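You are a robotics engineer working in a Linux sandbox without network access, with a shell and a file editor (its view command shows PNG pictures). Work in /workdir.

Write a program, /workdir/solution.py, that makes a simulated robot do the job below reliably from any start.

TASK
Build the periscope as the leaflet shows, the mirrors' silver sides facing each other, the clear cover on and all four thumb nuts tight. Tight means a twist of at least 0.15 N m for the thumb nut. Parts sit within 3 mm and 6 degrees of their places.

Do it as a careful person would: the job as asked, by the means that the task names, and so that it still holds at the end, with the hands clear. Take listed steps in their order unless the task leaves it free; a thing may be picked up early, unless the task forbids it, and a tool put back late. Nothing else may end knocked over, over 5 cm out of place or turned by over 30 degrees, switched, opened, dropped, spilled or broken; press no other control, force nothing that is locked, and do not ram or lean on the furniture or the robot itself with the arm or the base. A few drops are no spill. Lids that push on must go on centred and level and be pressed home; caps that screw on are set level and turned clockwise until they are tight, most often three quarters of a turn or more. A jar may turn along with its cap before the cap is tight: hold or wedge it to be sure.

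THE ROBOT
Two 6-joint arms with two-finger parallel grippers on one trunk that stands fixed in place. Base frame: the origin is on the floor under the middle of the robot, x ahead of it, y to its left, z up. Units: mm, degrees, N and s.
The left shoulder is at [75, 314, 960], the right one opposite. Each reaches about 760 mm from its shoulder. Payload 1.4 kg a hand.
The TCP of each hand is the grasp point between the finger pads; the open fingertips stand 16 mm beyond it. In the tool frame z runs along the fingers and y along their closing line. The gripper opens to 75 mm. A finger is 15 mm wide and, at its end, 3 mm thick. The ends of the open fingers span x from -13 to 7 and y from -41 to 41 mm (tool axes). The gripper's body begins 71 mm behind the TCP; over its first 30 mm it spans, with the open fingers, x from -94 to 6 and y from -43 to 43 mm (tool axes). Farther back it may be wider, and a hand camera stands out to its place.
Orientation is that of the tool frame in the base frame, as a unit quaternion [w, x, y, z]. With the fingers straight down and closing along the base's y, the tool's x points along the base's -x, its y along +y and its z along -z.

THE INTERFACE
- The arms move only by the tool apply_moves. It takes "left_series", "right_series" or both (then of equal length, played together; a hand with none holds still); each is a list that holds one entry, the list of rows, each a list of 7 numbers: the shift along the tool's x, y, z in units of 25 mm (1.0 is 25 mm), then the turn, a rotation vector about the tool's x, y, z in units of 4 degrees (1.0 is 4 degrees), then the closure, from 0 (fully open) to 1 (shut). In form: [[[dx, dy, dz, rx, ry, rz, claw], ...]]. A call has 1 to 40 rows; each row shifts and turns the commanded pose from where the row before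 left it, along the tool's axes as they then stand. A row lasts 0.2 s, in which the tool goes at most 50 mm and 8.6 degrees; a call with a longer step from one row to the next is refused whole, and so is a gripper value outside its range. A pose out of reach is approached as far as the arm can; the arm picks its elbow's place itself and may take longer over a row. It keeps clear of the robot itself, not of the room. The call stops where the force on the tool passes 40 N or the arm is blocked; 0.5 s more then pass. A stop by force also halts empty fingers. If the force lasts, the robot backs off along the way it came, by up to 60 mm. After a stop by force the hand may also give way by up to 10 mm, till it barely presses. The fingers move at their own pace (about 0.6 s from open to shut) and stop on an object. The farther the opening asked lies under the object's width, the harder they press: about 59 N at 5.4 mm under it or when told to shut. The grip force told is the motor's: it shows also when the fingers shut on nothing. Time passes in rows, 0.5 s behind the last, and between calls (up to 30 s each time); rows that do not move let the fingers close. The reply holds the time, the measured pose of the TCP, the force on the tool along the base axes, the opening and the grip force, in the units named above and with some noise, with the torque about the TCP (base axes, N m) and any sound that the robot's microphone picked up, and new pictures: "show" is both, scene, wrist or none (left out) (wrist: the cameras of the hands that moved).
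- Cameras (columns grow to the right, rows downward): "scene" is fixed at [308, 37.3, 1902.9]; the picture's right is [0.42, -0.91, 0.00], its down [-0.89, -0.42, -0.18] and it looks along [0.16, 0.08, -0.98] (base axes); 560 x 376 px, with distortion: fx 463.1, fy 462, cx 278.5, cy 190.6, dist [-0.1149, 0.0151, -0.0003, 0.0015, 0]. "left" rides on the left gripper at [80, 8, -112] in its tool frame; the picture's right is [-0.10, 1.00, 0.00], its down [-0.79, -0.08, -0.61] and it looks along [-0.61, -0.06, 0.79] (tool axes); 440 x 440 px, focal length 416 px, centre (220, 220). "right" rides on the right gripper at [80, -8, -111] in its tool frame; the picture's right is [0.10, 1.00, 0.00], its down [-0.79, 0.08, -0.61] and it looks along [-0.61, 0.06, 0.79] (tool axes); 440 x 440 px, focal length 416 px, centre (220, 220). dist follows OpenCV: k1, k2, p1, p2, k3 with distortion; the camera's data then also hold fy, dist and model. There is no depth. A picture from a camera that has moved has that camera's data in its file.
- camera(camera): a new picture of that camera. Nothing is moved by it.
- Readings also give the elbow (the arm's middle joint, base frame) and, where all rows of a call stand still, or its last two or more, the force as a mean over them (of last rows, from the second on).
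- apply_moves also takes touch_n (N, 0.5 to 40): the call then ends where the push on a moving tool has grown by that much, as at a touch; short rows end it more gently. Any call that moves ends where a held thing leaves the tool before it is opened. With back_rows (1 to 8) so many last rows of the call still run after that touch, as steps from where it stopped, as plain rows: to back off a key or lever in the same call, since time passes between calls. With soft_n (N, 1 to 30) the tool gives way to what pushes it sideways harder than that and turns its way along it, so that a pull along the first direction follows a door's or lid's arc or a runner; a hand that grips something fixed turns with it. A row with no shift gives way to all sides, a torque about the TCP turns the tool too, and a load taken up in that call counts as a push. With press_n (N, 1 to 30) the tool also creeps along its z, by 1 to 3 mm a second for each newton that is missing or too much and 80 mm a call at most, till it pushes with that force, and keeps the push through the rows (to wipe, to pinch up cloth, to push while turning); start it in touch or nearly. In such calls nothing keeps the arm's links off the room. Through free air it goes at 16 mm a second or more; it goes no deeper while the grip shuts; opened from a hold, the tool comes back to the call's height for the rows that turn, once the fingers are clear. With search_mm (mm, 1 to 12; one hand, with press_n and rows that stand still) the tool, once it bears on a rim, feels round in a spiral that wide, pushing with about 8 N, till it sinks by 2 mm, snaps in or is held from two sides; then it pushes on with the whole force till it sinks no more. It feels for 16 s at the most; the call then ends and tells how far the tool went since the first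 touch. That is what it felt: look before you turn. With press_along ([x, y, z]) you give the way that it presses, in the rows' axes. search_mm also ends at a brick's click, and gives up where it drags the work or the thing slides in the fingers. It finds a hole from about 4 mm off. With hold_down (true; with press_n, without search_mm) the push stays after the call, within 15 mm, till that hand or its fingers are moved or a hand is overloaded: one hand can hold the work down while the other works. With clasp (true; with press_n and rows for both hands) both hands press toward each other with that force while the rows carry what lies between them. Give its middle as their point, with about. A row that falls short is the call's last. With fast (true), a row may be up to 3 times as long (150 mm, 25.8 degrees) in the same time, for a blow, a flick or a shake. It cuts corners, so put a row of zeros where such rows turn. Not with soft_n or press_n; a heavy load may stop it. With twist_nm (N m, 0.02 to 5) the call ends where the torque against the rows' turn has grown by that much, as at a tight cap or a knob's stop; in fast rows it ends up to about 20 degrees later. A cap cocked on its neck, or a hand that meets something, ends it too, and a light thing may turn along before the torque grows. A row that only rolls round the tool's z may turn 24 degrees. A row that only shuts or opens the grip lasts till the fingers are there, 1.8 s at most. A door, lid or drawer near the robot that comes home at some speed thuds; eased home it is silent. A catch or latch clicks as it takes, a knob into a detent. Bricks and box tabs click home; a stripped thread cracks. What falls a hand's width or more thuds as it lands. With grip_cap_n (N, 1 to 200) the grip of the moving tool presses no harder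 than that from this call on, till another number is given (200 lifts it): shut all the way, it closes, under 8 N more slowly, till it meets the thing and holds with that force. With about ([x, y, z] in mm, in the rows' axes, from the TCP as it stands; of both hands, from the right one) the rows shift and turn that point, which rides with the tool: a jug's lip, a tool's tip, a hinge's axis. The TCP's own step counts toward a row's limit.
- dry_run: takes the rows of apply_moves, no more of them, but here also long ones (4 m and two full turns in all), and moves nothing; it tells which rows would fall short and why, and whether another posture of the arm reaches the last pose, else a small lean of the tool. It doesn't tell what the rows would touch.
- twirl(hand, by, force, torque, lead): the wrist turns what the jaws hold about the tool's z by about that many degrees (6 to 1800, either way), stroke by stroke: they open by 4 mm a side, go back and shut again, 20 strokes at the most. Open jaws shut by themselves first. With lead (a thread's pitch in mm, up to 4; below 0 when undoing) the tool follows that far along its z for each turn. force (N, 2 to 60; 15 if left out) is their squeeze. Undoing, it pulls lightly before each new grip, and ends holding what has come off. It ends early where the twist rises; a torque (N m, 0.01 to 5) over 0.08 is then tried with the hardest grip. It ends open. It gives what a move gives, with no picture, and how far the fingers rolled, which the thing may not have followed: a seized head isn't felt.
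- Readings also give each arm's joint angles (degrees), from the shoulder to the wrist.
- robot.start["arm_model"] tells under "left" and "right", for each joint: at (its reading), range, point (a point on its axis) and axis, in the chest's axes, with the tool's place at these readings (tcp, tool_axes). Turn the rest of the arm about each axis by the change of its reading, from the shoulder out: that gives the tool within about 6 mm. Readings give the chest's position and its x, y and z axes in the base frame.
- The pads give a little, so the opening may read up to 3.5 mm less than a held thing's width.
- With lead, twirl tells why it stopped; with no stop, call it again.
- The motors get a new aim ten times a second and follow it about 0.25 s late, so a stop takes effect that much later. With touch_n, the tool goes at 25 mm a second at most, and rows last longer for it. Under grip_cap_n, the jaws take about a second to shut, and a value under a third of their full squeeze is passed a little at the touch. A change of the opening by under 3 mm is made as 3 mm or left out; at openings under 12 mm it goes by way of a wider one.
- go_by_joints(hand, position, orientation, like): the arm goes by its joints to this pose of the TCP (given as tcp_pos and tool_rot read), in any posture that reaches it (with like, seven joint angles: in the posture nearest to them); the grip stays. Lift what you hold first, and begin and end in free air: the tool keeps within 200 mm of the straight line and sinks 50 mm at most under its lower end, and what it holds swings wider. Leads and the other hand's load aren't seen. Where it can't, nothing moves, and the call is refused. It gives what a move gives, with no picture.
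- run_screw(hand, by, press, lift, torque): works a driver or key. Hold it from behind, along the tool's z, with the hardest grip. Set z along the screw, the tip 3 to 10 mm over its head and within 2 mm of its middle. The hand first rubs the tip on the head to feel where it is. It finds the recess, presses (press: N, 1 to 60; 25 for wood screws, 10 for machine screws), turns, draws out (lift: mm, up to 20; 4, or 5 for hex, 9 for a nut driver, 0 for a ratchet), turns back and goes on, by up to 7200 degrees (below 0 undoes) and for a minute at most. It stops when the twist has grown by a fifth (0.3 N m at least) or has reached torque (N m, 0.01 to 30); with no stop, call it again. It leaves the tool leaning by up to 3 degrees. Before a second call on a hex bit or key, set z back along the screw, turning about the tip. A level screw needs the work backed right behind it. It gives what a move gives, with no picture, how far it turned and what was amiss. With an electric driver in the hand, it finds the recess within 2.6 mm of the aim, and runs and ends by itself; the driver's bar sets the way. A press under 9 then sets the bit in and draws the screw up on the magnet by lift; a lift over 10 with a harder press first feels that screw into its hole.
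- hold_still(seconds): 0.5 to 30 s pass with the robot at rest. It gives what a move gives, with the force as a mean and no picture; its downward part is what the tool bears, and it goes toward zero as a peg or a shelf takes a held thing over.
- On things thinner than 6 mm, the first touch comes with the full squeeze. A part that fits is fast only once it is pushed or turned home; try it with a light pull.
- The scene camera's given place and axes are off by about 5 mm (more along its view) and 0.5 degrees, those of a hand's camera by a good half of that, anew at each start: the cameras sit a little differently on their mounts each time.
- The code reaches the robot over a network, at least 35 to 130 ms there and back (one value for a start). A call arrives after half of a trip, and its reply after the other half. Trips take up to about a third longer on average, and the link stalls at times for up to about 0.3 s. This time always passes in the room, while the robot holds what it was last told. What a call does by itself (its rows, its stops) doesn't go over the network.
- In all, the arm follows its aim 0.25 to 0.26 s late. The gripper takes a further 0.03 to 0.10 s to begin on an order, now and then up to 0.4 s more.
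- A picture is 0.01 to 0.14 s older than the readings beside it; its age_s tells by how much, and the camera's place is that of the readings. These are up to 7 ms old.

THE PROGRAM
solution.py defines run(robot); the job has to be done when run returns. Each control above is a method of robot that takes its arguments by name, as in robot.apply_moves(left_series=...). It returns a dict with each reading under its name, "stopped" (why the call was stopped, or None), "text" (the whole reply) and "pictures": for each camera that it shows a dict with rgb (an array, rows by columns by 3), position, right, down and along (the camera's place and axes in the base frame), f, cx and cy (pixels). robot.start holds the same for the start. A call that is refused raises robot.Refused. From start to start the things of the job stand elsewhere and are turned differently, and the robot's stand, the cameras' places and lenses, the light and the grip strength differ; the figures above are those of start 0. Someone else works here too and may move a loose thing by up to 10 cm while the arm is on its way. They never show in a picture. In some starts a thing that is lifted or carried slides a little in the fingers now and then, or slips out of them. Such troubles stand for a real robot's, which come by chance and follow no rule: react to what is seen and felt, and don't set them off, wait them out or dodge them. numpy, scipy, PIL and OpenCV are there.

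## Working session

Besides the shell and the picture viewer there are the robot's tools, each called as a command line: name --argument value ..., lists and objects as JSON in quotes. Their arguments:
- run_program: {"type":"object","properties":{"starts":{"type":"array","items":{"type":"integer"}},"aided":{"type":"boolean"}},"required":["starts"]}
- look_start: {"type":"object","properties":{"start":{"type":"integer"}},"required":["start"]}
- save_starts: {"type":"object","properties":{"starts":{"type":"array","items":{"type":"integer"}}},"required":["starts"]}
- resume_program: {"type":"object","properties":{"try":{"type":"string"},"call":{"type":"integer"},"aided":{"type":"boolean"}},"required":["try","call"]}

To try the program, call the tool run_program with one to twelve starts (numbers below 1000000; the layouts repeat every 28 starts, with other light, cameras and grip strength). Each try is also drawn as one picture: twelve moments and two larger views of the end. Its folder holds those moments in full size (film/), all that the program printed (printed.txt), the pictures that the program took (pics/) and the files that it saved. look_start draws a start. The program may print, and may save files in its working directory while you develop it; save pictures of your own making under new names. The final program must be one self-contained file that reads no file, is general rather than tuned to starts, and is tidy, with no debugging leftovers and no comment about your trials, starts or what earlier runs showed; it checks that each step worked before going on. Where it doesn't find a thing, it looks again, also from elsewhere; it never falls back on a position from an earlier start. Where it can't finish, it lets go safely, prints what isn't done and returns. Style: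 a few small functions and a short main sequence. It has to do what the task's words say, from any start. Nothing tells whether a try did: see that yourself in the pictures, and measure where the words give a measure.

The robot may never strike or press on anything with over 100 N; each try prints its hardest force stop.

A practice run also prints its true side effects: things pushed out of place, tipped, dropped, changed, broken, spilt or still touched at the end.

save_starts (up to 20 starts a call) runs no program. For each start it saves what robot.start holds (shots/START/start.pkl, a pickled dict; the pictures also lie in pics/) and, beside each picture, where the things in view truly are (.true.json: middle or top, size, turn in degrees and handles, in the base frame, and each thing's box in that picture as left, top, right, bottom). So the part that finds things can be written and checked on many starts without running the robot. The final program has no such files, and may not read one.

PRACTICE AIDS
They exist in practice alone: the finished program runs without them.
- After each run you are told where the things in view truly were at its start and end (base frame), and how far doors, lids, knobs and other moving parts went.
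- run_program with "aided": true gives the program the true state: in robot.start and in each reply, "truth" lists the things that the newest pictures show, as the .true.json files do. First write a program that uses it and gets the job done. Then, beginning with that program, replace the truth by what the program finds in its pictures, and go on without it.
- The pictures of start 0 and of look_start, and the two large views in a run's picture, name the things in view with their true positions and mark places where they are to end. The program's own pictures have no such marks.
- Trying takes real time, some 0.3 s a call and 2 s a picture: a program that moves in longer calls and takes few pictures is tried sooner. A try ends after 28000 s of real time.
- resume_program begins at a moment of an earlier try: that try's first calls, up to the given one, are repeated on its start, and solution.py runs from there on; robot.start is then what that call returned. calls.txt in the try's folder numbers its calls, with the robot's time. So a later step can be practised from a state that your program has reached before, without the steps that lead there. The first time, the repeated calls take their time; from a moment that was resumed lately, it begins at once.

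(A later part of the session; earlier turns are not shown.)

```bash
cd /workdir; ls; wc -l src/*.py; cat src/a_base.py
```

```text
dev
pics
runs
shots
solution.py
src
start0
v
  345 src/a_base.py
  478 src/b_see.py
  171 src/c_things.py
  250 src/d_move.py
  257 src/e_parts.py
  363 src/f_nuts.py
   50 src/g_main.py
 1914 total
"""Builds the periscope: walls, panes, mirrors, cover, thumb nuts.

Lengths are in mm and angles in degrees; poses are 4 x 4 matrices.  The hand cameras do all the
seeing.  Every picture of the board or the rack also refines the arms' joint offsets.
"""
from contextlib import contextmanager, suppress
from itertools import chain, product

import cv2
import numpy as np
from numpy.linalg import inv, norm
from scipy.ndimage import binary_dilation
from scipy.spatial.transform import Rotation

TABLE, TRAY_TOP = 740.0, 757.0
THICK, HEIGHT, SUNK = 8.0, 58.0, 10.0
LENGTH = {"end wall": 63.0, "long wall": 137.0, "pane": 75.0, "mirror": 70.0}
# In the leaflet's order.  A mirror's silver side is to face along its groove's y.
GROOVES = [(kind, s * x, s * y, angle + 90 - 90 * s) for kind, x, y, angle in (
    ("end wall", 104, 0, 90), ("long wall", -39.5, 39, 0), ("pane", 70.5, 39, 180),
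    ("mirror", 66, 0, 45)) for s in (1, -1)]
SLOTS = [("long wall", 104, 0, 90), ("long wall", 52, 0, 90)] + [
    (kind, x, y, 90) for kind, x in (("end wall", 0), ("pane", -52), ("mirror", -104))
    for y in (52, -52)]
STUDS, STUD_TOP = list(product((119, -119), (49, -49))), 65.5
# Outline of a finger in the tool frame, with y counted from its pad.
FINGER_BACK = np.array([[5.8, 2.8, 14.5], [5.91, 7.48, -12.03], [6.14, 19.45, -41.11]])
FINGER_PAD = np.array([[4, .15, 15.42], [-5.25, .12, 15.38], [-17.92, .11, 1.12],
                       [-45.13, 1.92, -29.38]])
TIP = 15.5
UP, HALF_TURN = np.array([0.0, 0.0, 1.0]), np.arange(-90, 90, 4)


class Failed(Exception):
    """A step did not work."""


# ---------------------------------------------------------------- geometry

def pose(position=(0, 0, 0), rotation=np.eye(3)):
    T = np.eye(4)
    T[:3, :3], T[:3, 3] = rotation, position
    return T


def shift(x=0.0, y=0.0, z=0.0):
    return pose((x, y, z))


def turn(x=0.0, y=0.0, z=0.0):
    return pose(rotation=cv2.Rodrigues(np.radians([x, y, z]))[0])


def twist(T):
    return np.r_[T[:3, 3], Rotation.from_matrix(T[:3, :3]).as_rotvec(degrees=True)]


def untwist(v):
    return shift(*v[:3]) @ turn(*v[3:])


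def gap(A, B):
    """Shift and turn from pose A to pose B, along the base axes."""
    return np.r_[B[:3, 3] - A[:3, 3], twist(B @ inv(A))[3:]]


def nudged(T, v):
    return pose(T[:3, 3] + v[:3], (turn(*v[3:]) @ T)[:3, :3])


def apply(T, points):
    """Points moved by a pose, or a list of them by each pose of an array."""
    origin = T[:3, 3] if T.ndim == 2 else T[..., None, :3, 3]
    return np.asarray(points, float) @ T[..., :3, :3].swapaxes(-1, -2) + origin


def level(place, z):
    """The pose at height z for a place (x, y, yaw), or for an array of places."""
    x, y, yaw = np.moveaxis(np.asarray(place, float), -1, 0)
    c, s, o = np.cos(np.radians(yaw)), np.sin(np.radians(yaw)), 0 * x
    rows = [[c, -s, o, x], [s, c, o, y], [o, o, o + 1, o + z], [o, o, o, o + 1]]
    return np.moveaxis(np.array(rows), (0, 1), (-2, -1))


def unit(v):
    return v / (norm(v, axis=-1, keepdims=True) + 1e-12)


def wrap(angle, period=360):
    return (angle + period / 2) % period - period / 2


def bearing(v):
    return np.degrees(np.arctan2(v[1], v[0]))


def facing(azimuth, lean=0.0):
    """Fingers down, the camera looking toward azimuth; lean swings the fingertips that way."""
    return turn(z=azimuth) @ turn(y=180 - lean)


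def raised(T, by):
    return shift(z=by) @ T


def corners(half):
    return np.array(list(product((1, -1), repeat=3))) * half


def clearance(points, blocks):
    """How far lists of points keep from blocks: (pose of the top, half sizes, rounding)."""
    least = np.full(points.shape[:-2], np.inf)
    for T, half, rounding in blocks:
        local = apply(inv(T), points)
        beyond = abs(local[..., :2]) - half[:2]
        aside = norm(np.maximum(beyond, 0), axis=-1) + np.minimum(beyond.max(-1), 0) - rounding
        least = np.minimum(least, np.maximum(aside, local[..., 2]).min(-1))
    return least


def hand_outline(opening):
    """Points on the gripper's body, the camera and the fingers, in the tool frame."""
    points = list(product((6, -44, -94), (-43, 0, 43), (-71, -101)))
    points += [(x, y, z) for x, z in ((95, -100), (109, -118)) for y in (-29, -8, 13)]
    for z in TIP - np.array([0, 3, 7, 14, 21, 28, 36, 45]):
        far = np.interp(-z, -FINGER_PAD[1:, 2], FINGER_PAD[1:, 0])
        thick = np.interp(-z, -FINGER_BACK[:, 2], FINGER_BACK[:, 1])
        points += [(x, side * (opening / 2 + y), z)
                   for x, y, side in product((6, far / 2, far), (0, thick), (1, -1))]
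    return np.array(points)


# ---------------------------------------------------------------- the arms

class Arm:
    """One arm.  Poses are true poses: the readings corrected by the joint offsets."""

    # From the shoulder out: each joint's place in the link before it, and its axis.
    LINKS = [((0, 0, 0), 2), ((20, 0, 0), 1), ((0, 0, 264), 1), ((-60, 0, 245), 1),
             ((0, 0, 74), 0), ((0, 0, 0), 2)]
    TOOL = np.array([44, 0, 166.3])
    SAG = np.array([0, .05, .3, .4, 1, 0])

    def __init__(self, robot, side, errors, obstacles):
        self.robot, self.side, self.obstacles = robot, side, obstacles
        self.offsets, self.mount_error = errors[:6], errors[6:]
        self.root = np.r_[robot.start["arm_model"][side]["point"][0][:2],
                          robot.start["chest position"][2]]
        self.claw, self.balance = 0.0, np.ones(3, np.float32)
        self.origin = None  # where the hand took what it carries
        self.take(robot.start)
        self.command = self.reading
        camera = robot.start["pictures"][side]
        axes = Rotation.from_matrix(np.c_[camera["right"], camera["down"], camera["along"]])
        self.given_mount = inv(self.reading) @ pose(camera["position"], axes.as_matrix())

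    def chain(self, q):
        """The tool's pose and each joint's axis and place."""
        T, axes, points = pose(self.root), [], []
        for (place, k), angle in zip(self.LINKS, q):
            T = T @ pose(place, turn(*np.eye(3)[k] * angle)[:3, :3])
            axes.append(T[:3, k])
            points.append(T[:3, 3])
        return T @ pose(self.TOOL), np.array(axes), np.array(points)

    def solve(self, T):
        """The joint angles for a pose or an array of poses, and the span from shoulder to wrist."""
        axes = T[..., :3, :3]
        x, y, z = np.moveaxis(T[..., :3, 3] - axes @ self.TOOL - self.root, -1, 0)
        out = bearing([x, y])
        axes = np.moveaxis(level(np.stack([x, y, -out], -1), 0)[..., :3, :3] @ axes, (-2, -1), (0, 1))
        pitch = wrap(bearing(axes[::-2, 2]) - 150) + 150
        ahead = np.hypot(x, y) - 20 - 74 * np.sin(np.radians(pitch))
        above = z - 74 * np.cos(np.radians(pitch))
        span, upper, fore = np.hypot(ahead, above), 264, np.hypot(60, 245)
        bend = np.arccos(np.clip((span ** 2 - upper ** 2 - fore ** 2) / (2 * upper * fore), -1, 1))
        shoulder = bearing([above, ahead]) - bearing([upper + fore * np.cos(bend),
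                                                      fore * np.sin(bend)])
        elbow = np.degrees(bend) + bearing([245, 60])
        return np.stack([out, shoulder, elbow, pitch - shoulder - elbow,
                         -np.degrees(np.arcsin(axes[1, 2])), bearing(axes[1, 1::-1])], -1), span

    def sag(self, q):
        T, axes, at = self.chain(q)
        loads = [(apply(T, [-20, 0, -110]), 1), (at[3], .5), ((at[2] + at[3]) / 2, .8),
                 (at[2], .8), ((at[1] + at[2]) / 2, 1)]
        levers = [sum((p - at[j]) * kg for p, kg in loads[:n])
                  for j, n in enumerate((5, 5, 3, 1, 1, 1))]
        return self.SAG * (axes * np.cross(levers, -0.0098 * UP)).sum(1)

    def joints_for(self, T):
        """The joint readings at which the tool truly has pose T."""
        q = self.solve(T)[0] - self.offsets
        return q - self.sag(q)

    def room(self, *poses):
        """The degrees that the tightest joint has to spare at these poses (or arrays of them)."""
        q, span = self.solve(np.array(poses))
        _, _, elbow, pitch, yaw, roll = np.moveaxis(q - self.offsets, -1, 0)
        return np.min([(515.5 - span) / 2, 150 - elbow, elbow - 17.5, 88 - abs(pitch),
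                       70 - abs(yaw), 118 - abs(roll)], axis=(0, 1))

    @property
    def pose(self):
        return self.chain(self.bent + self.offsets)[0]

    @property
    def mount(self):
        return self.given_mount @ untwist(self.mount_error)

    def take(self, reply):
        """Keeps the readings of a reply."""
        self.reply = reply
        w, x, y, z = reply[self.side + "_tool_rot"]
        self.reading = pose(reply[self.side + "_tcp_pos"],
                            Rotation.from_quat([x, y, z, w]).as_matrix())
        self.q = self.solve(self.reading)[0]
        self.bent = self.q + self.sag(self.q)
        self.opening = reply[self.side + "_opening"]
        self.force = np.array(reply[self.side + "_force"])
        self.torque = reply[self.side + "_wrist_torque"][2]
        return reply

    def play(self, path, still=0, **options):
        """Commands the tool through a list of poses in the readings' terms."""
        rows, last = [], self.command
        for T in list(path) + [path[-1]] * still:
            rows.append([*map(float, twist(inv(last) @ T) / np.repeat([25, 4], 3)), self.claw])
            last = T
        for first in range(0, len(rows), 40):
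            series = {self.side + "_series": [rows[first:first + 40]]}
            reply = self.take(self.robot.apply_moves(**series, **options))
            cut_short = reply["stopped"] or "out of reach" in reply["text"]
            self.command = self.reading if cut_short else last
            if self.origin is not None and self.opening < 3:
                self.origin = None
                raise Failed(f"the {self.side} hand lost what it carried")
            if cut_short:
                break
        return reply

    def line(self, start, end, step):
        way = gap(start, end)
        count = int(max(norm(way[:3]) / step, norm(way[3:]) / 7)) + 1
        return [nudged(start, way * (k + 1) / count) for k in range(count)]

    def reading_for(self, T):
        return self.chain(self.joints_for(T))[0]

    def move(self, *poses, step=25, **options):
        """Goes along straight lines."""
        path = [self.command]
        for T in poses:
            path += self.line(path[-1], self.reading_for(T), step)
        return self.play(path[1:], **options)

    def over(self, way):
        """The poses of a way, raised to the lowest level at which the hand clears all obstacles."""
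        heights = way[:, 2, 3]
        for lowest in min(heights[0], heights[-1]) + np.arange(0, 200, 10):
            poses = [self.above(T, by) if by > 0 else T for T, by in zip(way, lowest - heights)]
            if clearance(apply(np.array(poses), hand_outline(75)), self.obstacles()).min() > 18:
                break
        return poses

    def travel(self, T):
        """Goes through free air, turning the way that the joints allow."""
        self.follow()
        start, end = self.solve(self.command)[0], self.joints_for(T)
        joints = np.linspace(start, end, int(abs(end - start).max() / 6) + 2)
        way, path = np.array([self.chain(q)[0] for q in joints]), [self.command]
        for point in [*self.over(way), way[-1]]:
            if norm(gap(path[-1], point)) > 0.1 or len(path) == 1:
                path += self.line(path[-1], point, 40)
        if self.play(path[1:])["stopped"]:
            raise Failed(f"the {self.side} arm was stopped on its way")
        slack = gap(self.reading, path[-1])
        if norm(slack[:3]) > 6 or norm(slack[3:]) > 2:
            self.command = self.reading
            self.move(T)
        self.follow()

    def follow(self):
        """The robot's own command is never told, but a free hand rests close to it."""
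        self.command = nudged(self.command, gap(self.command, self.reading) / 2)

    def settle(self, T, within=0.5, tries=5):
        """Goes to T and works the joints' friction out."""
        goal = self.reading_for(T)
        self.move(T, step=8)
        for _ in range(tries):
            miss = gap(self.reading, goal)
            if norm(miss[:2]) < within and abs(miss[2]) < 2 and norm(miss[3:]) < within:
                break
            aim = nudged(self.command, miss * [0.8, 0.8, 0.6, 0.8, 0.8, 0.8])
            if norm(gap(goal, aim)[:3]) > 7:
                return
            self.play(self.line(self.command, aim, 8))
        self.command = self.reading

    def haul(self, way):
        """Drags a load along a way, bending the soft wrist against it as far as it gives."""
        bend, onward = np.zeros(6), gap(self.pose, way[-1])
        for k, T in enumerate([*way[::2], *[way[-1]] * 5]):
            q = self.joints_for(T)
            stopped = self.play(self.line(self.command, self.chain(q + bend)[0], 8))["stopped"]
            miss = gap(way[-1], self.pose)
            if stopped or k >= len(way) / 2 and (norm(miss[:2]) < 3 or miss @ onward > 0):
                break
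            bend[3:] = np.clip(bend + 0.7 * (q - self.q), -18, 18)[3:]

    def relax(self):
        """Stops pushing on whatever the tool touches."""
        self.play(self.line(self.command, self.reading, 8))

    def grip(self, opening, force=200):
        self.claw = float(np.clip(1 - opening / 75, 0, 1))
        self.play([self.command], still=1, grip_cap_n=force)
        return self.opening

    def above(self, T, height):
        """T raised, and leaning outward as far as the arm needs to get there."""
        axis = unit(np.cross(T[:3, 3] - self.root, UP))
        poses = np.array([nudged(T, np.r_[UP * height, axis * lean]) for lean in range(0, 45, 3)])
        return poses[np.minimum(self.room(poses), 3).argmax()]

    def aimed(self, target, distance, orientation):
        """The pose from which the camera sees target between the fingertips."""
        camera = orientation @ self.mount
        sight = unit(apply(orientation, [0, 0, TIP]) - camera[:3, 3])
        return shift(*(target - camera[:3, 3] - sight * distance)) @ orientation

    def look(self):
        self.take(self.robot.hold_still(seconds=0.5))
        return View(self, self.robot.camera(camera=self.side)["pictures"][self.side])

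    def look_at(self, target, distance, aside=0, lowest=TABLE + 100):
        """A view of a point, as nearly from above as the arm can get it."""
        out = bearing(target - self.root)
        poses = np.array([self.aimed(target, distance, facing(out + aside * share, lean))
                          for share in (1, 0.5) for lean in range(0, 41, 5)])
        poses[:, 2, 3] = np.maximum(poses[:, 2, 3], lowest)
        T = self.above(poses[np.minimum(self.room(poses), 3).argmax()], 0)
        self.travel(self.over(T[None])[0])
        return self.look()
```

```bash
cd /workdir; cat src/b_see.py
```

```text
# ---------------------------------------------------------------- pictures

def sample(image, pixels):
    """Values of an image at any array of pixel positions; NaN outside it."""
    flat = np.asarray(pixels, np.float32).reshape(-1, 2)
    padded = np.pad(flat, ((0, -len(flat) % 1024 + 1024), (0, 0))).reshape(-1, 1024, 2)
    values = cv2.remap(image, padded, None, cv2.INTER_LINEAR, borderValue=(np.nan,) * 4)
    return values.reshape(-1, *image.shape[2:])[:len(flat)].reshape(
        pixels.shape[:-1] + image.shape[2:])


def traits(rgb):
    """How much each colour looks like each kind of thing; a step of 1 is a clear difference."""
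    r, g, b = np.moveaxis(rgb, -1, 0)
    total = r + g + b + 30
    light = np.log(total) / 0.25
    return np.stack([-light, light, (r - b) / total / 0.05, (r + g - 2 * b) / total / 0.15,
                     (g - r) / total / 0.08, (b - r) / total / 0.05, (r - g) / total / 0.1,
                     (b - r) / total / 0.03], -1)


TRAIT = {name: k for k, name in enumerate(
    ("dark", "light", "wood", "end wall", "long wall", "pane", "mirror", "steel"))}


class View:
    """A hand camera's picture, with the arm's state at that moment."""

    def __init__(self, arm, picture):
        self.arm, self.bent, self.opening = arm, arm.bent, arm.opening
        self.rgb = picture["rgb"].astype(np.float32) * arm.balance
        self.f, self.centre = picture["f"], np.array([picture["cx"], picture["cy"]]) - 0.5
        self.clear = self.rgb.copy()
        self.clear[self.hand_mask()] = np.nan

    @property
    def camera(self):
        return self.arm.chain(self.bent + self.arm.offsets)[0] @ self.arm.mount

    def pixels(self, T, points):
        """Where points lie in the picture, T being their frame as the camera sees it."""
        seen = apply(T, points)
        return seen[..., :2] / np.maximum(seen[..., 2:], 1) * self.f + self.centre

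    def ground(self, pixel, z):
        """The point at height z that a pixel shows."""
        camera = self.camera
        ray = camera[:3, :3] @ np.r_[(pixel - self.centre) / self.f, 1]
        return camera[:3, 3] + ray * (z - camera[2, 3]) / min(ray[2], -0.05)

    def hand_mask(self):
        mask = np.zeros(self.rgb.shape[:2], np.uint8)
        pieces = [corners([50, 90, 6]) + [-40, 0, -64]]
        root = [[6, 32, -71], [6, -1, -71], [-85, -1, -71]]
        for side in (1, -1):
            for points in (np.r_[FINGER_BACK[:2], FINGER_PAD, root[1:]],
                           np.r_[FINGER_BACK[1:], FINGER_PAD[2:], root]):
                pieces.append((points + [0, self.opening / 2, 0]) * [1, side, 1])
        for points in pieces:
            outline = self.pixels(inv(self.arm.mount), points).round().astype(np.int32)
            cv2.fillConvexPoly(mask, cv2.convexHull(outline), 1)
        return cv2.dilate(mask, np.ones((5, 5), np.uint8)) > 0

    def balance(self):
        """Gains that give the commonest light colour, the table's, its usual hue."""
        seen = self.clear[~np.isnan(self.clear[..., 0])] + 1
        seen = seen[(seen.sum(1) > 0.8 * np.median(seen.sum(1))) & (seen.max(1) < 250)]
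        hues, bins = np.log(seen[:, ::2] / seen[:, 1:2]), np.arange(-0.3, 0.3, 0.005)
        counts = cv2.GaussianBlur(np.histogram2d(*hues.T, bins)[0], (0, 0), 2)
        red, blue = bins[list(np.unravel_index(counts.argmax(), counts.shape))]
        return np.exp([0.05 - red, 0, -0.125 - blue], dtype=np.float32)

    def from_above(self, image, z, grid, tip=0):
        """An image of this view redrawn on a level grid at height z."""
        points = np.dstack([grid, np.full(grid.shape[:2], z)])
        return np.nan_to_num(sample(image, self.pixels(inv(self.camera @ turn(x=tip)), points)))


class Edges:
    """Points along a model's edges: direction, outward side, the trait inside, and precision."""

    def __init__(self):
        self.rows = np.zeros((0, 11))

    def add(self, a, b, outward, trait, blur=1.0, spacing=4.0):
        a, b = np.asarray(a, float), np.asarray(b, float)
        length = norm(b - a)
        inset = min(2.0, 0.3 * length) / length
        shares = np.linspace(inset, 1 - inset, max(3, int(length / spacing)))
        self.put(a + np.outer(shares, b - a), unit(b - a), outward, trait, blur)

    def put(self, points, along, outward, trait, blur=1.0):
        rows = np.zeros((len(points), 11))
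        rows[:, :3], rows[:, 3:6], rows[:, 6:9] = points, along, outward
        rows[:, 9:] = TRAIT[trait], blur
        self.rows = np.r_[self.rows, rows]

    def add_circle(self, radius, z, trait, blur=1.0, count=36, bulge=0):
        angles = np.radians(np.arange(count) * 360 / count)
        out = np.c_[np.cos(angles), np.sin(angles), 0 * angles]
        self.put(out * radius + UP * z, np.cross(UP, out), unit(out + UP * bulge), trait, blur)

    def add_box(self, T, half, eye, trait, blur=1.0, rounded=0.0, floor=False, spacing=4.0):
        """The outline of a box as it is seen from eye."""
        eye, core = apply(inv(T), eye), np.array(half) - rounded
        for k, i, j in ((0, 1, 2), (1, 2, 0), (2, 0, 1)):
            for si, sj in product((1, -1), repeat=2):
                middle, along = np.zeros(3), np.eye(3)[k] * core[k]
                middle[i], middle[j] = si * core[i], sj * core[j]
                both_or_none = (si * eye[i] > core[i]) == (sj * eye[j] > core[j])
                if both_or_none or (middle[2] < 0 and not floor):
                    continue
                out = unit(np.cross(along, middle - eye))
                out *= np.sign(out @ middle)
                a, b = apply(T, middle + out * rounded + [along, -along])
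                self.add(a, b, T[:3, :3] @ out, trait, blur, spacing)

    def hide(self, T, half, eye):
        """Drops the points that lie behind a box."""
        eye, points = apply(inv(T), eye), apply(inv(T), self.rows[:, :3])
        ways = points - eye + 1e-9
        ends = np.sort([(-np.array(half) - eye) / ways, (half - eye) / ways], axis=0)
        enter, leave = ends[0].max(1), ends[1].min(1)
        outside = (abs(points) > half).any(1)
        self.rows = self.rows[~((enter < leave) & (enter < 1) & (leave > 0) & outside)]

    def drawn(self, view, T):
        """Pixel positions and outward normals."""
        points, along, outward = self.rows[:, :3], self.rows[:, 3:6], self.rows[:, 6:9]
        at = view.pixels(T, points)
        normal = unit((view.pixels(T, points + along) - at)[:, ::-1] * [-1, 1])
        side = ((view.pixels(T, points + outward) - at) * normal).sum(1, keepdims=True)
        return at, normal * np.where(side < 0, -1, 1)

    def own_trait(self, rgb):
        kinds = self.rows[:, 9].astype(int)
        return traits(rgb)[np.arange(len(kinds)), ..., kinds]

    def contrast(self, image, at, normal):
        """How well each point parts inside from outside; at may hold many trials per point."""
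        step = normal[:, None] * 2.5
        inside, outside = (self.own_trait(sample(image, at + s)) for s in (-step, step))
        return np.nan_to_num(np.clip(inside - outside, -0.5, 1.5))

    def best_shift(self, view, T, reach):
        """The shift in pixels that best lays the edges on the picture's."""
        at, normal = self.drawn(view, T)
        trials = np.array(list(product(np.arange(-reach, reach + 0.1, 2), repeat=2)))
        score = self.contrast(view.clear, at[:, None] + trials, normal).sum(0)
        return trials[(score * (1 - norm(trials, axis=1) / 100)).argmax()]

    def seek(self, image, at, normal, reach):
        """The picture's edge across each point, whether there is one, and whether it is in view."""
        steps = np.arange(-reach - 2, reach + 2.01, 0.5)
        line = at[:, None] + normal[:, None] * steps[:, None]
        beside = normal[:, None, ::-1] * [-1, 1]
        rgb = sum(sample(image, line + beside * k) for k in (-1, 0, 1)) / 3
        trait = self.own_trait(rgb)
        fall = np.nan_to_num(trait[:, :-8] - trait[:, 8:])
        slope = np.nan_to_num(norm(rgb[:, 2:] - rgb[:, :-2], axis=2))
        before, peak, after = slope[:, 2:-4], slope[:, 3:-3], slope[:, 4:-2]
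        merit = np.sqrt(peak) * np.clip(fall, 0, 2) * (peak >= before) * (peak >= after)
        best = np.arange(len(at)), (merit * np.exp(-0.5 * (steps[4:-4] / reach) ** 2)).argmax(1)
        a, b, c = before[best], peak[best], after[best]
        offset = steps[4:-4][best[1]] + 0.25 * (a - c) / np.minimum(a - 2 * b + c, -1e-6)
        in_view = ~np.isnan(trait[:, len(steps) // 2 + np.array([-4, 4])]).any(1)
        return at + normal * offset[:, None], (fall[best] > 0.6) & (merit[best] > 0), in_view


def fit(view, edges, frame, mean, spread, reaches, start=None, image=None):
    """Moves the parameters of frame(v) until the edges lie on the picture's.

    Returns them, their covariance, and how many points agree out of how many in view."""
    image = view.clear if image is None else image
    v, prior = np.array(mean if start is None else start, float), inv(spread)
    if not len(edges.rows):
        return v, spread, 0, 0
    points, blur = edges.rows[:, :3], edges.rows[:, 10]
    for reach in reaches:
        at, normal = edges.drawn(view, frame(v))
        found, good, in_view = edges.seek(image, at, normal, reach)

        def misses(v):
            return ((view.pixels(frame(v), points) - found) * normal).sum(1) * good

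        J = np.array([misses(v + d) - misses(v) for d in np.eye(len(v)) * 0.01]).T * 100
        miss = misses(v)
        for _ in range(4):
            weight = good / (1 + (miss / (reach / 3)) ** 2) ** 2 / (0.8 * blur) ** 2
            information = J.T @ (J * weight[:, None]) + prior
            step = -np.linalg.solve(information, J.T @ (weight * miss) + prior @ (v - mean))
            v, miss = v + step, miss + J @ step
    return v, inv(information), int((good & in_view & (abs(miss) < 1.3)).sum()), int(in_view.sum())


# ---------------------------------------------------------------- the board and the rack

def part_half(kind):
    return np.array([LENGTH[kind], THICK, HEIGHT]) / 2


class Tray:
    """A wooden plate on the table.  Its frame lies in the middle of its top."""

    def __init__(self, name, place, size, slots=(), filled=False, studs=()):
        self.name, self.place, self.slots, self.studs = name, place, slots, studs
        self.half, self.top = np.array(size) / 2, TABLE + size[2]
        self.filled, self.covered, self.nuts = [filled] * len(slots), False, {}
        self.seen = None

    @property
    def pose(self):
        return level(self.place, self.top)

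    @property
    def block(self):
        return self.pose, self.half, 0

    def seat(self, k):
        """The pose of the part that stands in slot k, in the tray's frame."""
        _, x, y, angle = self.slots[k]
        return shift(x, y, HEIGHT / 2 - SUNK) @ turn(z=angle)

    def solids(self):
        """The boxes that stand on the tray: pose and half sizes."""
        boxes = [(self.seat(k), part_half(slot[0]))
                 for k, slot in enumerate(self.slots) if self.filled[k]]
        boxes += [(shift(*stud, STUD_TOP / 2), np.array([3, 3, STUD_TOP / 2])) for stud in self.studs]
        boxes += [(shift(*stud, 66), np.array([12, 12, 12])) for stud in self.nuts]
        return boxes + [(COVER_SEAT @ HANDLE_PLACE, HANDLE)] * self.covered

    def edges(self, eye):
        edges = Edges()
        for k, (kind, x, y, angle) in enumerate(self.slots):
            if self.filled[k]:
                half = part_half(kind) - UP * SUNK / 2
                edges.add_box(raised(self.seat(k), SUNK / 2), half, eye, kind, 2.0, rounded=1.0)
            else:
                rim = shift(x, y) @ turn(z=angle)
                for a, b, out in rectangle(rim, part_half(kind) + 0.55):
                    edges.add(a, b, out, "dark")
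        edges.add_box(shift(z=-self.half[2]), self.half, eye, "wood", 2.0, floor=True,
                      spacing=6 if self.slots else 3)
        for x, y in self.studs:
            foot = np.array([x, y, 0.0])
            across = unit(np.cross(foot - eye, UP))
            for out in (across, -across):
                edges.add(foot + out * 3 + UP * 6, foot + out * 3 + UP * 62, out, "steel")
        for T, half in self.solids():
            edges.hide(T, half + 1.0, eye)
        return edges

    def layers(self):
        """For a search from above: (trait, height, points that should show it)."""
        layers = {}
        for k, (kind, x, y, angle) in enumerate(self.slots):
            line = np.outer(np.arange(3 - LENGTH[kind] / 2, LENGTH[kind] / 2, 4), [1, 0, 0])
            keys = [(kind, 44), (kind, 30)] if self.filled[k] else [("dark", 0)]
            for key in keys:
                layers.setdefault(key, []).extend(apply(self.seat(k), line)[:, :2])
        if self.covered:
            layers["handle", 78] = np.concatenate([ring(HANDLE - inset) for inset in (3, 7)])
        if not self.slots:
            layers = {("wood", 0): ring(self.half - 9), ("table", 0): ring(self.half + 12)}
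        return [(trait, self.top + z, np.array(points)) for (trait, z), points in layers.items()]


def rectangle(T, half):
    """The four sides of a rectangle: both ends and the outward direction."""
    ends = apply(T, corners([*half[:2], 0])[[0, 4, 6, 2]])
    return [(a, b, unit(np.cross(b - a, T[:3, 2]))) for a, b in zip(ends, np.roll(ends, -1, 0))]


def ring(half, spacing=5):
    """Points (x, y) around a rectangle."""
    return np.concatenate([np.linspace(a, b, int(norm(b - a) / spacing) + 1, endpoint=False)
                           for a, b, _ in rectangle(np.eye(4), half)])[:, :2]


def likeness(view, kind):
    """An image that is near 1 where the picture shows a kind of thing and 0 elsewhere."""
    dark, _, wood, yellow, green, _, red, _ = np.moveaxis(
        traits(cv2.GaussianBlur(view.rgb, (0, 0), 0.8)), -1, 0)
    around = traits(cv2.morphologyEx(view.rgb, cv2.MORPH_CLOSE, np.ones((23, 23), np.uint8)))
    signs = {
        "dark": [(dark - around[..., TRAIT["dark"]]) / 2, around[..., TRAIT["wood"]] - 1],
        "end wall": [2 * (yellow - 3.2), red < 1.4],
        "long wall": [2 * (green - 0.6), red < 1.4],
        "mirror": [2 * (red - 1.7)],
        "pane": [0 * red],
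        "wood": [2 * (wood - 1.3), 4 * (1.2 - red)],
        "table": [2 * (1.7 - wood)],
        "handle": [6 * (red - 0.68), 3.4 - yellow],
        "not handle": [6 * (0.85 - red)]}[kind]
    image = np.prod(np.clip(signs, 0, 1), axis=0) * ~np.isnan(view.clear[..., 0])
    return image.astype(np.float32)


def search(views, layers, yaws, tips=(0,), away=(), cell=4.0):
    """The likeliest places (x, y, yaw) of a pattern in some views, each with the camera's tip."""
    middle = np.mean([view.ground(view.centre, TRAY_TOP)[:2] for view in views], axis=0)
    grid = np.dstack(np.meshgrid(*[np.arange(-80, 81) * cell] * 2)) + middle
    images = {kind: [likeness(view, kind) for view in views] for kind, _, _ in layers}
    reach = int(max(norm(points, axis=1).max() for _, _, points in layers) / cell) + 1
    found = []
    for tip in tips:
        plans = [cv2.GaussianBlur(np.max([view.from_above(image, z, grid, tip) for view, image
                                          in zip(views, images[kind])], axis=0), (0, 0), 1.0)
                 for kind, z, _ in layers]
        for yaw in yaws:
            score = 0
            for plan, (_, _, points) in zip(plans, layers):
                kernel = np.zeros((2 * reach + 1,) * 2, np.float32)
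                cells = (points @ turn(z=yaw)[:2, :2].T / cell).round().astype(int) + reach
                np.add.at(kernel, (cells[:, 1], cells[:, 0]), 1)
                score = score + cv2.filter2D(plan, -1, kernel, borderType=cv2.BORDER_CONSTANT)
            for tray in away:
                score[norm(grid - tray.place[:2], axis=2) < 150] = 0
            best = np.unravel_index(score.argmax(), score.shape)
            found.append((score[best], np.r_[grid[best], yaw], tip))
    guesses = []
    for _, place, tip in sorted(found, key=lambda f: -f[0]):
        if all(norm(place - other) > 10 or tip != other_tip for other, other_tip in guesses):
            guesses.append((place, tip))
    return guesses[:6]


class Bench:
    """Both arms' errors and the places of the board and the rack, estimated together."""

    def __init__(self, robot):
        self.robot, self.state = robot, np.zeros(33)
        arm_spread = [1.5, 3, 3, 4, 2.5, 3, 2.5, 2.5, 2.5, 0.2, 0.2, 0.2]
        self.spread = np.diag(np.r_[arm_spread * 2, [100, 100, 50] * 3] ** 2)
        self.left = Arm(robot, "left", self.state[:12], self.obstacles)
        self.right = Arm(robot, "right", self.state[12:24], self.obstacles)
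        self.board = Tray("board", self.state[24:27], (262, 120, 17), GROOVES, False, STUDS)
        self.rack = Tray("rack", self.state[27:30], (260, 210, 17), SLOTS, True)
        self.mat = Tray("cover's board", self.state[30:], (270, 210, 12))
        self.span = {self.left: np.arange(12), self.right: np.arange(12, 24),
                     self.board: np.arange(24, 27), self.rack: np.arange(27, 30),
                     self.mat: np.arange(30, 33)}
        self.cover, self.pulled, self.mirror_turned = None, np.zeros(3), {}
        self.spots, self.tightened = [], dict.fromkeys(STUDS, 0)
        for arm in (self.left, self.right):
            self.tie_offsets(arm)

    @property
    def home(self):
        """Where the rack would be if the robot had not moved it."""
        return self.rack.place - self.pulled

    @property
    def front(self):
        """The table reaches at least as far forward as the trays that were found on it."""
        return max(self.home[0] - 125, self.mat.place[0] - 155)

    def obstacles(self):
        """The board and the rack with all that may stand on them, as blocks."""
        return [(raised(tray.pose, 82), tray.half, 3)
                for tray in (self.board, self.rack) if tray.seen is not None]

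    def tie_offsets(self, arm):
        """Amid its workspace an arm's offsets turn the tool but hardly shift it."""
        T = pose(arm.root + [300, 0, -80]) @ facing(0)
        q, span = arm.solve(T)[0], self.span[arm][:6]
        _, axes, points = arm.chain(q)
        J = np.radians(np.cross(axes, T[:3, 3] - points)).T / 3.0
        spread = inv(inv(self.spread[np.ix_(span, span)]) + J.T @ J)
        self.absorb(span, -spread @ J.T @ J @ arm.sag(q), spread)

    def loosen(self, tray, by):
        """Allows for the tray having moved by about so many mm."""
        span = self.span[tray]
        self.spread[span, span] += np.square([by, by, by / 2])

    def absorb(self, span, values, spread):
        """Takes over a new estimate of a part of the state."""
        before = self.spread[np.ix_(span, span)]
        gain = self.spread[:, span] @ inv(before)
        self.state += gain @ (values - self.state[span])
        self.spread += gain @ (spread - before) @ gain.T

    def find_mount(self, view):
        """Measures where the camera sits on the hand, from the outline of the open fingers."""
        arm, edges = view.arm, Edges()
        for side, (line, outward) in product((1, -1), ((FINGER_BACK, 1), (FINGER_PAD, -1))):
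            line = (line + [0, view.opening / 2, 0]) * [1, side, 1]
            for a, b in zip(line, line[1:]):
                edges.add(a, b, [0, outward * side, 0], "dark", 0.8, spacing=2)
        given, span = inv(arm.given_mount), self.span[arm][6:]
        trials = np.array(list(product(np.arange(-8, 8.1), repeat=3)))
        at = view.pixels(given, edges.rows[:, None, :3] - trials @ given[:3, :3])
        best = trials[edges.contrast(view.rgb, at, edges.drawn(view, given)[1]).sum(0).argmax()]
        v, spread, agree, seen = fit(
            view, edges, lambda v: inv(arm.given_mount @ untwist(v)), self.state[span],
            self.spread[np.ix_(span, span)], (5, 3, 2), np.r_[best, 0, 0, 0], view.rgb)
        if agree > 0.8 * seen:
            self.absorb(span, v, spread)
        return agree > 0.8 * seen

    def register(self, view, tray, held=None, guess=None):
        """Fits a tray to a view; returns the number of agreeing points and a way to accept it."""
        arm = view.arm
        span = np.r_[self.span[arm], self.span[tray]]
        place, tip = (tray.place.copy(), 0) if guess is None else guess
        mean = np.r_[self.state[span[:12]], place, np.zeros(6)]
        spread = np.diag(np.r_[np.zeros(15), np.repeat([0.8, 0.25], 3) ** 2])
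        spread[:15, :15] = self.spread[np.ix_(span, span)]
        if guess is not None:
            spread[12:15, 12:15] += np.diag([100, 100, 50]) ** 2

        def frame(v):
            tool = arm.chain(view.bent + v[:6])[0] @ untwist(v[15:])
            return inv(tool @ arm.given_mount @ untwist(v[6:12])) @ level(v[12:15], tray.top)

        def model(v):
            camera = inv(frame(v))
            edges = tray.edges(camera[:3, 3])
            if held is not None:
                edges.hide(camera @ inv(arm.mount) @ held[0], held[1], camera[:3, 3])
            return edges

        def toward(T, v):
            """The likeliest parameters near v that give the tray pose T in the camera."""
            for _ in range(2):
                back = inv(frame(v))
                J = np.array([twist(back @ frame(v + d)) for d in np.eye(21) * 0.01]).T * 100
                v = v + spread @ J.T @ inv(J @ spread @ J.T + 0.01 * np.eye(6)) @ twist(back @ T)
            return v

        v = toward(turn(x=-tip) @ frame(mean), mean) if tip else mean
        edges = model(v)
        aside = edges.best_shift(view, frame(v), 18) / view.f
        v = toward(shift(*aside * frame(v)[2, 3]) @ frame(v), v)
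        v = fit(view, edges, frame, mean, spread, (9, 6) if guess is None else (14, 9, 6), v)[0]
        v, after, agree, seen = fit(view, model(v), frame, mean, spread, (4, 3, 2), v)
        surprise = (v - mean) @ inv(spread) @ (v - mean)

        def accept():
            tray.place[:] = place
            self.spread[np.ix_(span, span)] = spread[:15, :15]
            self.absorb(span, v[:15], after[:15, :15])
            tray.seen = view.camera @ frame(v)

        known = tray.covered or held or (guess is None and tray.slots)
        enough = max(35, 0.4 * seen) if known else max(60, 0.55 * seen)
        return agree if agree > enough and surprise < 150 else 0, accept

    def measure(self, view, tray, held=None, anywhere=True):
        """Finds a tray in a view, first where it was, then anywhere."""
        results = [self.register(view, tray, held)] if tray.seen is not None else []
        if not results or not results[0][0] and anywhere:
            pitch = self.span[view.arm][1:4]
            unsure = self.spread[np.ix_(pitch, pitch)].sum() > 2
            yaws = tray.place[2] + HALF_TURN
            if tray is self.rack and tray.seen is None:
                yaws = np.r_[yaws, yaws + 180]
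            guesses = search([view], tray.layers(), yaws, (-6, -3, 0, 3, 6) if unsure else (0,))
            results = [self.register(view, tray, held, guess) for guess in guesses]
        agree, accept = max(results, key=lambda result: result[0])
        if agree:
            accept()
        return agree > 0

    def find_mat(self, views):
        """Finds the cover's board, which a single view may not tell from other wood."""
        guesses = search(views, self.mat.layers(), HALF_TURN, away=(self.board, self.rack))
        results = [[self.register(view, self.mat, guess=guess) for view in views] for guess in guesses]
        best = max(results, key=lambda result: sum(agree for agree, _ in result))
        if sum(agree > 0 for agree, _ in best) < 2:
            return False
        max(best, key=lambda result: result[0])[1]()
        for view in views:
            self.measure(view, self.mat, anywhere=False)
        return True
```

```bash
cd /workdir; cat src/c_things.py
```

```text
# ---------------------------------------------------------------- the cover and the nuts

PLATE, HANDLE, ROUND = np.array([131, 60, 3.0]), np.array([40, 11, 13.0]), 4.0
COVER_SEAT, HANDLE_PLACE = shift(z=HEIGHT - SUNK), shift(z=2 * PLATE[2] + HANDLE[2])
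# A nut's frame lies in the middle of its body, z toward its flat side.  Radius, bottom and top:
NUT_BODY, NUT_COLLAR, NUT_HOLE = (12.8, -6.5, 6.5), (7.5, -11.5, -6.5), 3.3


def locate(views, model, T, spread, reaches=(10, 6)):
    """Refines the pose of a thing whose edges are model(eye); also tells the share that agrees."""
    v, spread, shares = np.zeros(6), np.diag(np.square(spread)), []
    for view in views:
        before, mean = inv(view.camera) @ T, v
        for stage in (reaches, (4, 3, 2)):
            edges = model(inv(before @ untwist(v))[:3, 3])
            v, after, agree, seen = fit(view, edges, lambda v: before @ untwist(v), mean, spread,
                                        stage, v)
        spread = after + np.diag(np.repeat([1.0, 0.3], 3) ** 2)
        shares.append(agree / max(seen, 0.5 * len(edges.rows), 1))
    return T @ untwist(v), np.mean(shares)


def slid(view, model, T):
    """A pose shifted on its level to where the picture shows the thing's outline."""
    seen = inv(view.camera) @ T
    pixel = view.pixels(seen, np.zeros(3)) + model(inv(seen)[:3, 3]).best_shift(view, seen, 26)
    return pose(view.ground(pixel, T[2, 3]), T[:3, :3])


def in_hand(views, model, hold, masked=True):
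    """The tool's pose in the frame of the thing it holds, which may have slid away from hold."""
    def frame(v):
        return inv(hold @ untwist(v) @ views[0].arm.mount)

    def estimate(view):
        image, fits = view.clear if masked else view.rgb, []
        for z, pitch in product((0, -4, -8), (0, -5, 5)):
            v = fit(view, edges, frame, np.zeros(6), spread, (12, 6, 3, 2), [0, 0, z, 0, pitch, 0],
                    image)[0]
            at, normal = edges.drawn(view, frame(v))
            contrast = np.average(edges.contrast(image, at[:, None], normal)[:, 0],
                                  weights=1 / edges.rows[:, 10])
            fits.append((contrast - 0.005 * v @ inv(spread) @ v, v))
        say('   estimate', *max(fits, key=lambda f: f[0]))
        show(view, edges, frame(max(fits, key=lambda f: f[0])[1]), 'hand')
        return max(fits, key=lambda f: f[0])[1]

    edges = model(inv(frame(np.zeros(6)))[:3, 3])
    spread = np.diag(np.square([3, 0.3, 4, 0.3, 2.5, 0.3]))
    return hold @ untwist(np.median([estimate(view) for view in views], axis=0))


def held_part_edges(kind, hold, eye):
    """The outline of a part, as far as it stands clear of the fingers that hold it."""
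    edges = Edges()
    edges.add_box(np.eye(4), part_half(kind), eye, kind, rounded=1.5, floor=True, spacing=1)
    ends = abs(edges.rows[:, 4]) > 0.9
    edges.rows[~ends, 10] = 3
    edges.rows = edges.rows[ends | (apply(inv(hold), edges.rows[:, :3])[:, 0] > 12)]
    return edges


def red_side(view, T):
    """Whether the mirror at pose T has its red back toward its own +y (1) or -y (-1)."""
    side = np.sign(apply(inv(T), view.camera[:3, 3])[1])
    face = [(x, side * THICK / 2, z) for x, z in product(range(-24, 25, 6), range(0, 22, 4))]
    red = np.nanmean(sample(likeness(view, "mirror"), view.pixels(inv(view.camera) @ T, face)))
    return side if red > 0.5 else -side


def seating(view, tray, k):
    """How the part in slot k stands off its seat, and how well the picture shows it."""
    kind, seat = tray.slots[k][0], tray.seat(k)

    def model(eye):
        edges = Edges()
        edges.add_box(shift(z=SUNK / 2), part_half(kind) - UP * SUNK / 2, eye, kind, rounded=1.0,
                      spacing=2)
        for T, half in tray.solids():
            edges.hide(inv(seat) @ T, half + 1.0, eye)
        return edges

    T, share = locate([view], model, tray.seen @ seat, [0.5, 0.4, 4, 2, 3, 0.3], (14, 9, 6))
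    return twist(inv(tray.seen @ seat) @ T), share


def cover_edges(eye):
    """The cover's frame lies in the middle of its plate's underside."""
    edges = Edges()
    edges.add_box(shift(z=PLATE[2]), PLATE, eye, "steel", 1.5, floor=True, spacing=6)
    edges.hide(HANDLE_PLACE, HANDLE + 1, eye)
    edges.add_box(HANDLE_PLACE, HANDLE, eye, "wood", rounded=ROUND, floor=True, spacing=2.5)
    return edges


def find_cover(view):
    """The cover's pose, or None."""
    inside = np.concatenate([ring(HANDLE - inset, 4) for inset in (3, 7)])
    layers = [("handle", TABLE + 38, inside), ("not handle", TABLE + 38, ring(HANDLE + 24))]
    fits = [locate([view], cover_edges, shift(*place[:2], TABLE + 12) @ turn(z=place[2]),
                   [8, 8, 3, 3, 3, 4], (14, 9, 6))
            for place, _ in search([view], layers, HALF_TURN)]
    T, share = max(fits, key=lambda f: f[1])
    return T if share > 0.6 else None


def nut_edges(eye):
    edges = Edges()
    for radius, low, high in (NUT_BODY, NUT_COLLAR):
        edges.add_circle(radius, low, "dark", bulge=-1)
        edges.add_circle(radius, high, "dark", bulge=1)
        for side in (1, -1) if norm(eye[:2]) > radius else ():
            out = turn(z=bearing(eye) + side * np.degrees(np.arccos(radius / norm(eye[:2]))))[:3, 0]
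            edges.add(out * radius + UP * low, out * radius + UP * high, out, "dark", spacing=2)
    points, along, outward = edges.rows[:, :3], edges.rows[:, 3:6], edges.rows[:, 6:9]
    sight = unit(points - eye)
    aside = unit(np.cross(sight, along))
    aside *= np.sign((aside * outward).sum(1, keepdims=True))
    rays = (points + aside * 0.5)[:, None] + sight[:, None] * np.arange(-30, 30, 0.5)[:, None]
    for radius, low, high in (NUT_BODY, NUT_COLLAR):
        inside = (norm(rays[..., :2], axis=2) < radius) & (rays[..., 2] > low) & (rays[..., 2] < high)
        edges.rows[inside.any(1), 10] = 0
    edges.rows = edges.rows[edges.rows[:, 10] > 0]
    if abs(unit(eye)[2]) > 0.3:
        edges.add_circle(NUT_HOLE, NUT_BODY[2] if eye[2] > 0 else NUT_COLLAR[1], "dark", count=20)
    return edges


def dark_spots(view):
    """Pixels at the middles of dark grey patches that are as large as a nut and stand out."""
    red, _, blue = np.moveaxis(cv2.GaussianBlur(view.rgb, (0, 0), 1.0), -1, 0)
    around = cv2.morphologyEx(red.copy(), cv2.MORPH_CLOSE, np.ones((95, 95)))
    shade = red / around + 0 * view.clear[..., 0]
    circle, spots = np.array([turn(z=angle)[:2, 0] for angle in range(0, 360, 12)]), []
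    for limit in (0.6, 0.48, 0.38, 0.3):
        dark = np.uint8((shade < limit) & (abs(red - blue) < 0.17 * around))
        depth = cv2.distanceTransform(np.pad(dark, 1), cv2.DIST_L2, 5)[1:-1, 1:-1]
        while depth.max() > 4:
            pixel = np.array(np.unravel_index(depth.argmax(), depth.shape)[::-1])
            radius = view.f * 13 / norm(view.ground(pixel, TABLE + 15) - view.camera[:3, 3])
            if 0.5 * radius < depth.max() < 1.25 * radius and all(
                    norm(pixel - other) > 1.3 * radius for other in spots):
                inside = np.nanmedian(sample(shade, pixel + 0.45 * radius * circle))
                outside = sample(shade, pixel + 1.7 * radius * circle)
                lighter, alike = (outside > 1.5 * inside).sum(), (outside < 1.5 * inside).sum()
                if inside < 0.43 and lighter > max(2.5 * alike, 10):
                    spots.append(pixel)
            cv2.circle(depth, pixel, int(max(1.4 * radius, 1.5 * depth.max())), 0, -1)
    return spots


def rest_height(tilt):
    """How high the middle of a nut's body is when it touches the ground at some tilt."""
    across, along = np.sin(np.radians(tilt)), np.cos(np.radians(tilt))
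    return max(radius * across - z * along for radius, *ends in (NUT_BODY, NUT_COLLAR) for z in ends)


def find_nut(views, pixel, grounds):
    """The pose of the nut that a pixel of the last view shows on one of some grounds, or None."""
    ways = [(0, 0, [5, 5, 2, 0.01, 0.01]), (180, 0, [5, 5, 2, 0.01, 0.01])]
    ways += [(tilt, heading, spread) for heading in range(0, 360, 30)
             for tilt, spread in ((90, [2, 5, 5, 15, 0.01]), (40, [4, 5, 4, 15, 10]))]
    fits = []
    for ground, (tilt, heading, spread) in product(grounds, ways):
        T = pose(views[-1].ground(pixel, ground + rest_height(tilt))) @ turn(z=heading) @ turn(y=tilt)
        T, share = locate(views, nut_edges, slid(views[-1], nut_edges, T), [*spread, 0.01], (8, 6))
        fits.append((share - 0.05 * (tilt == 40), T))
    share, T = max(fits, key=lambda f: f[0])
    return T if share > 0.6 else None
```

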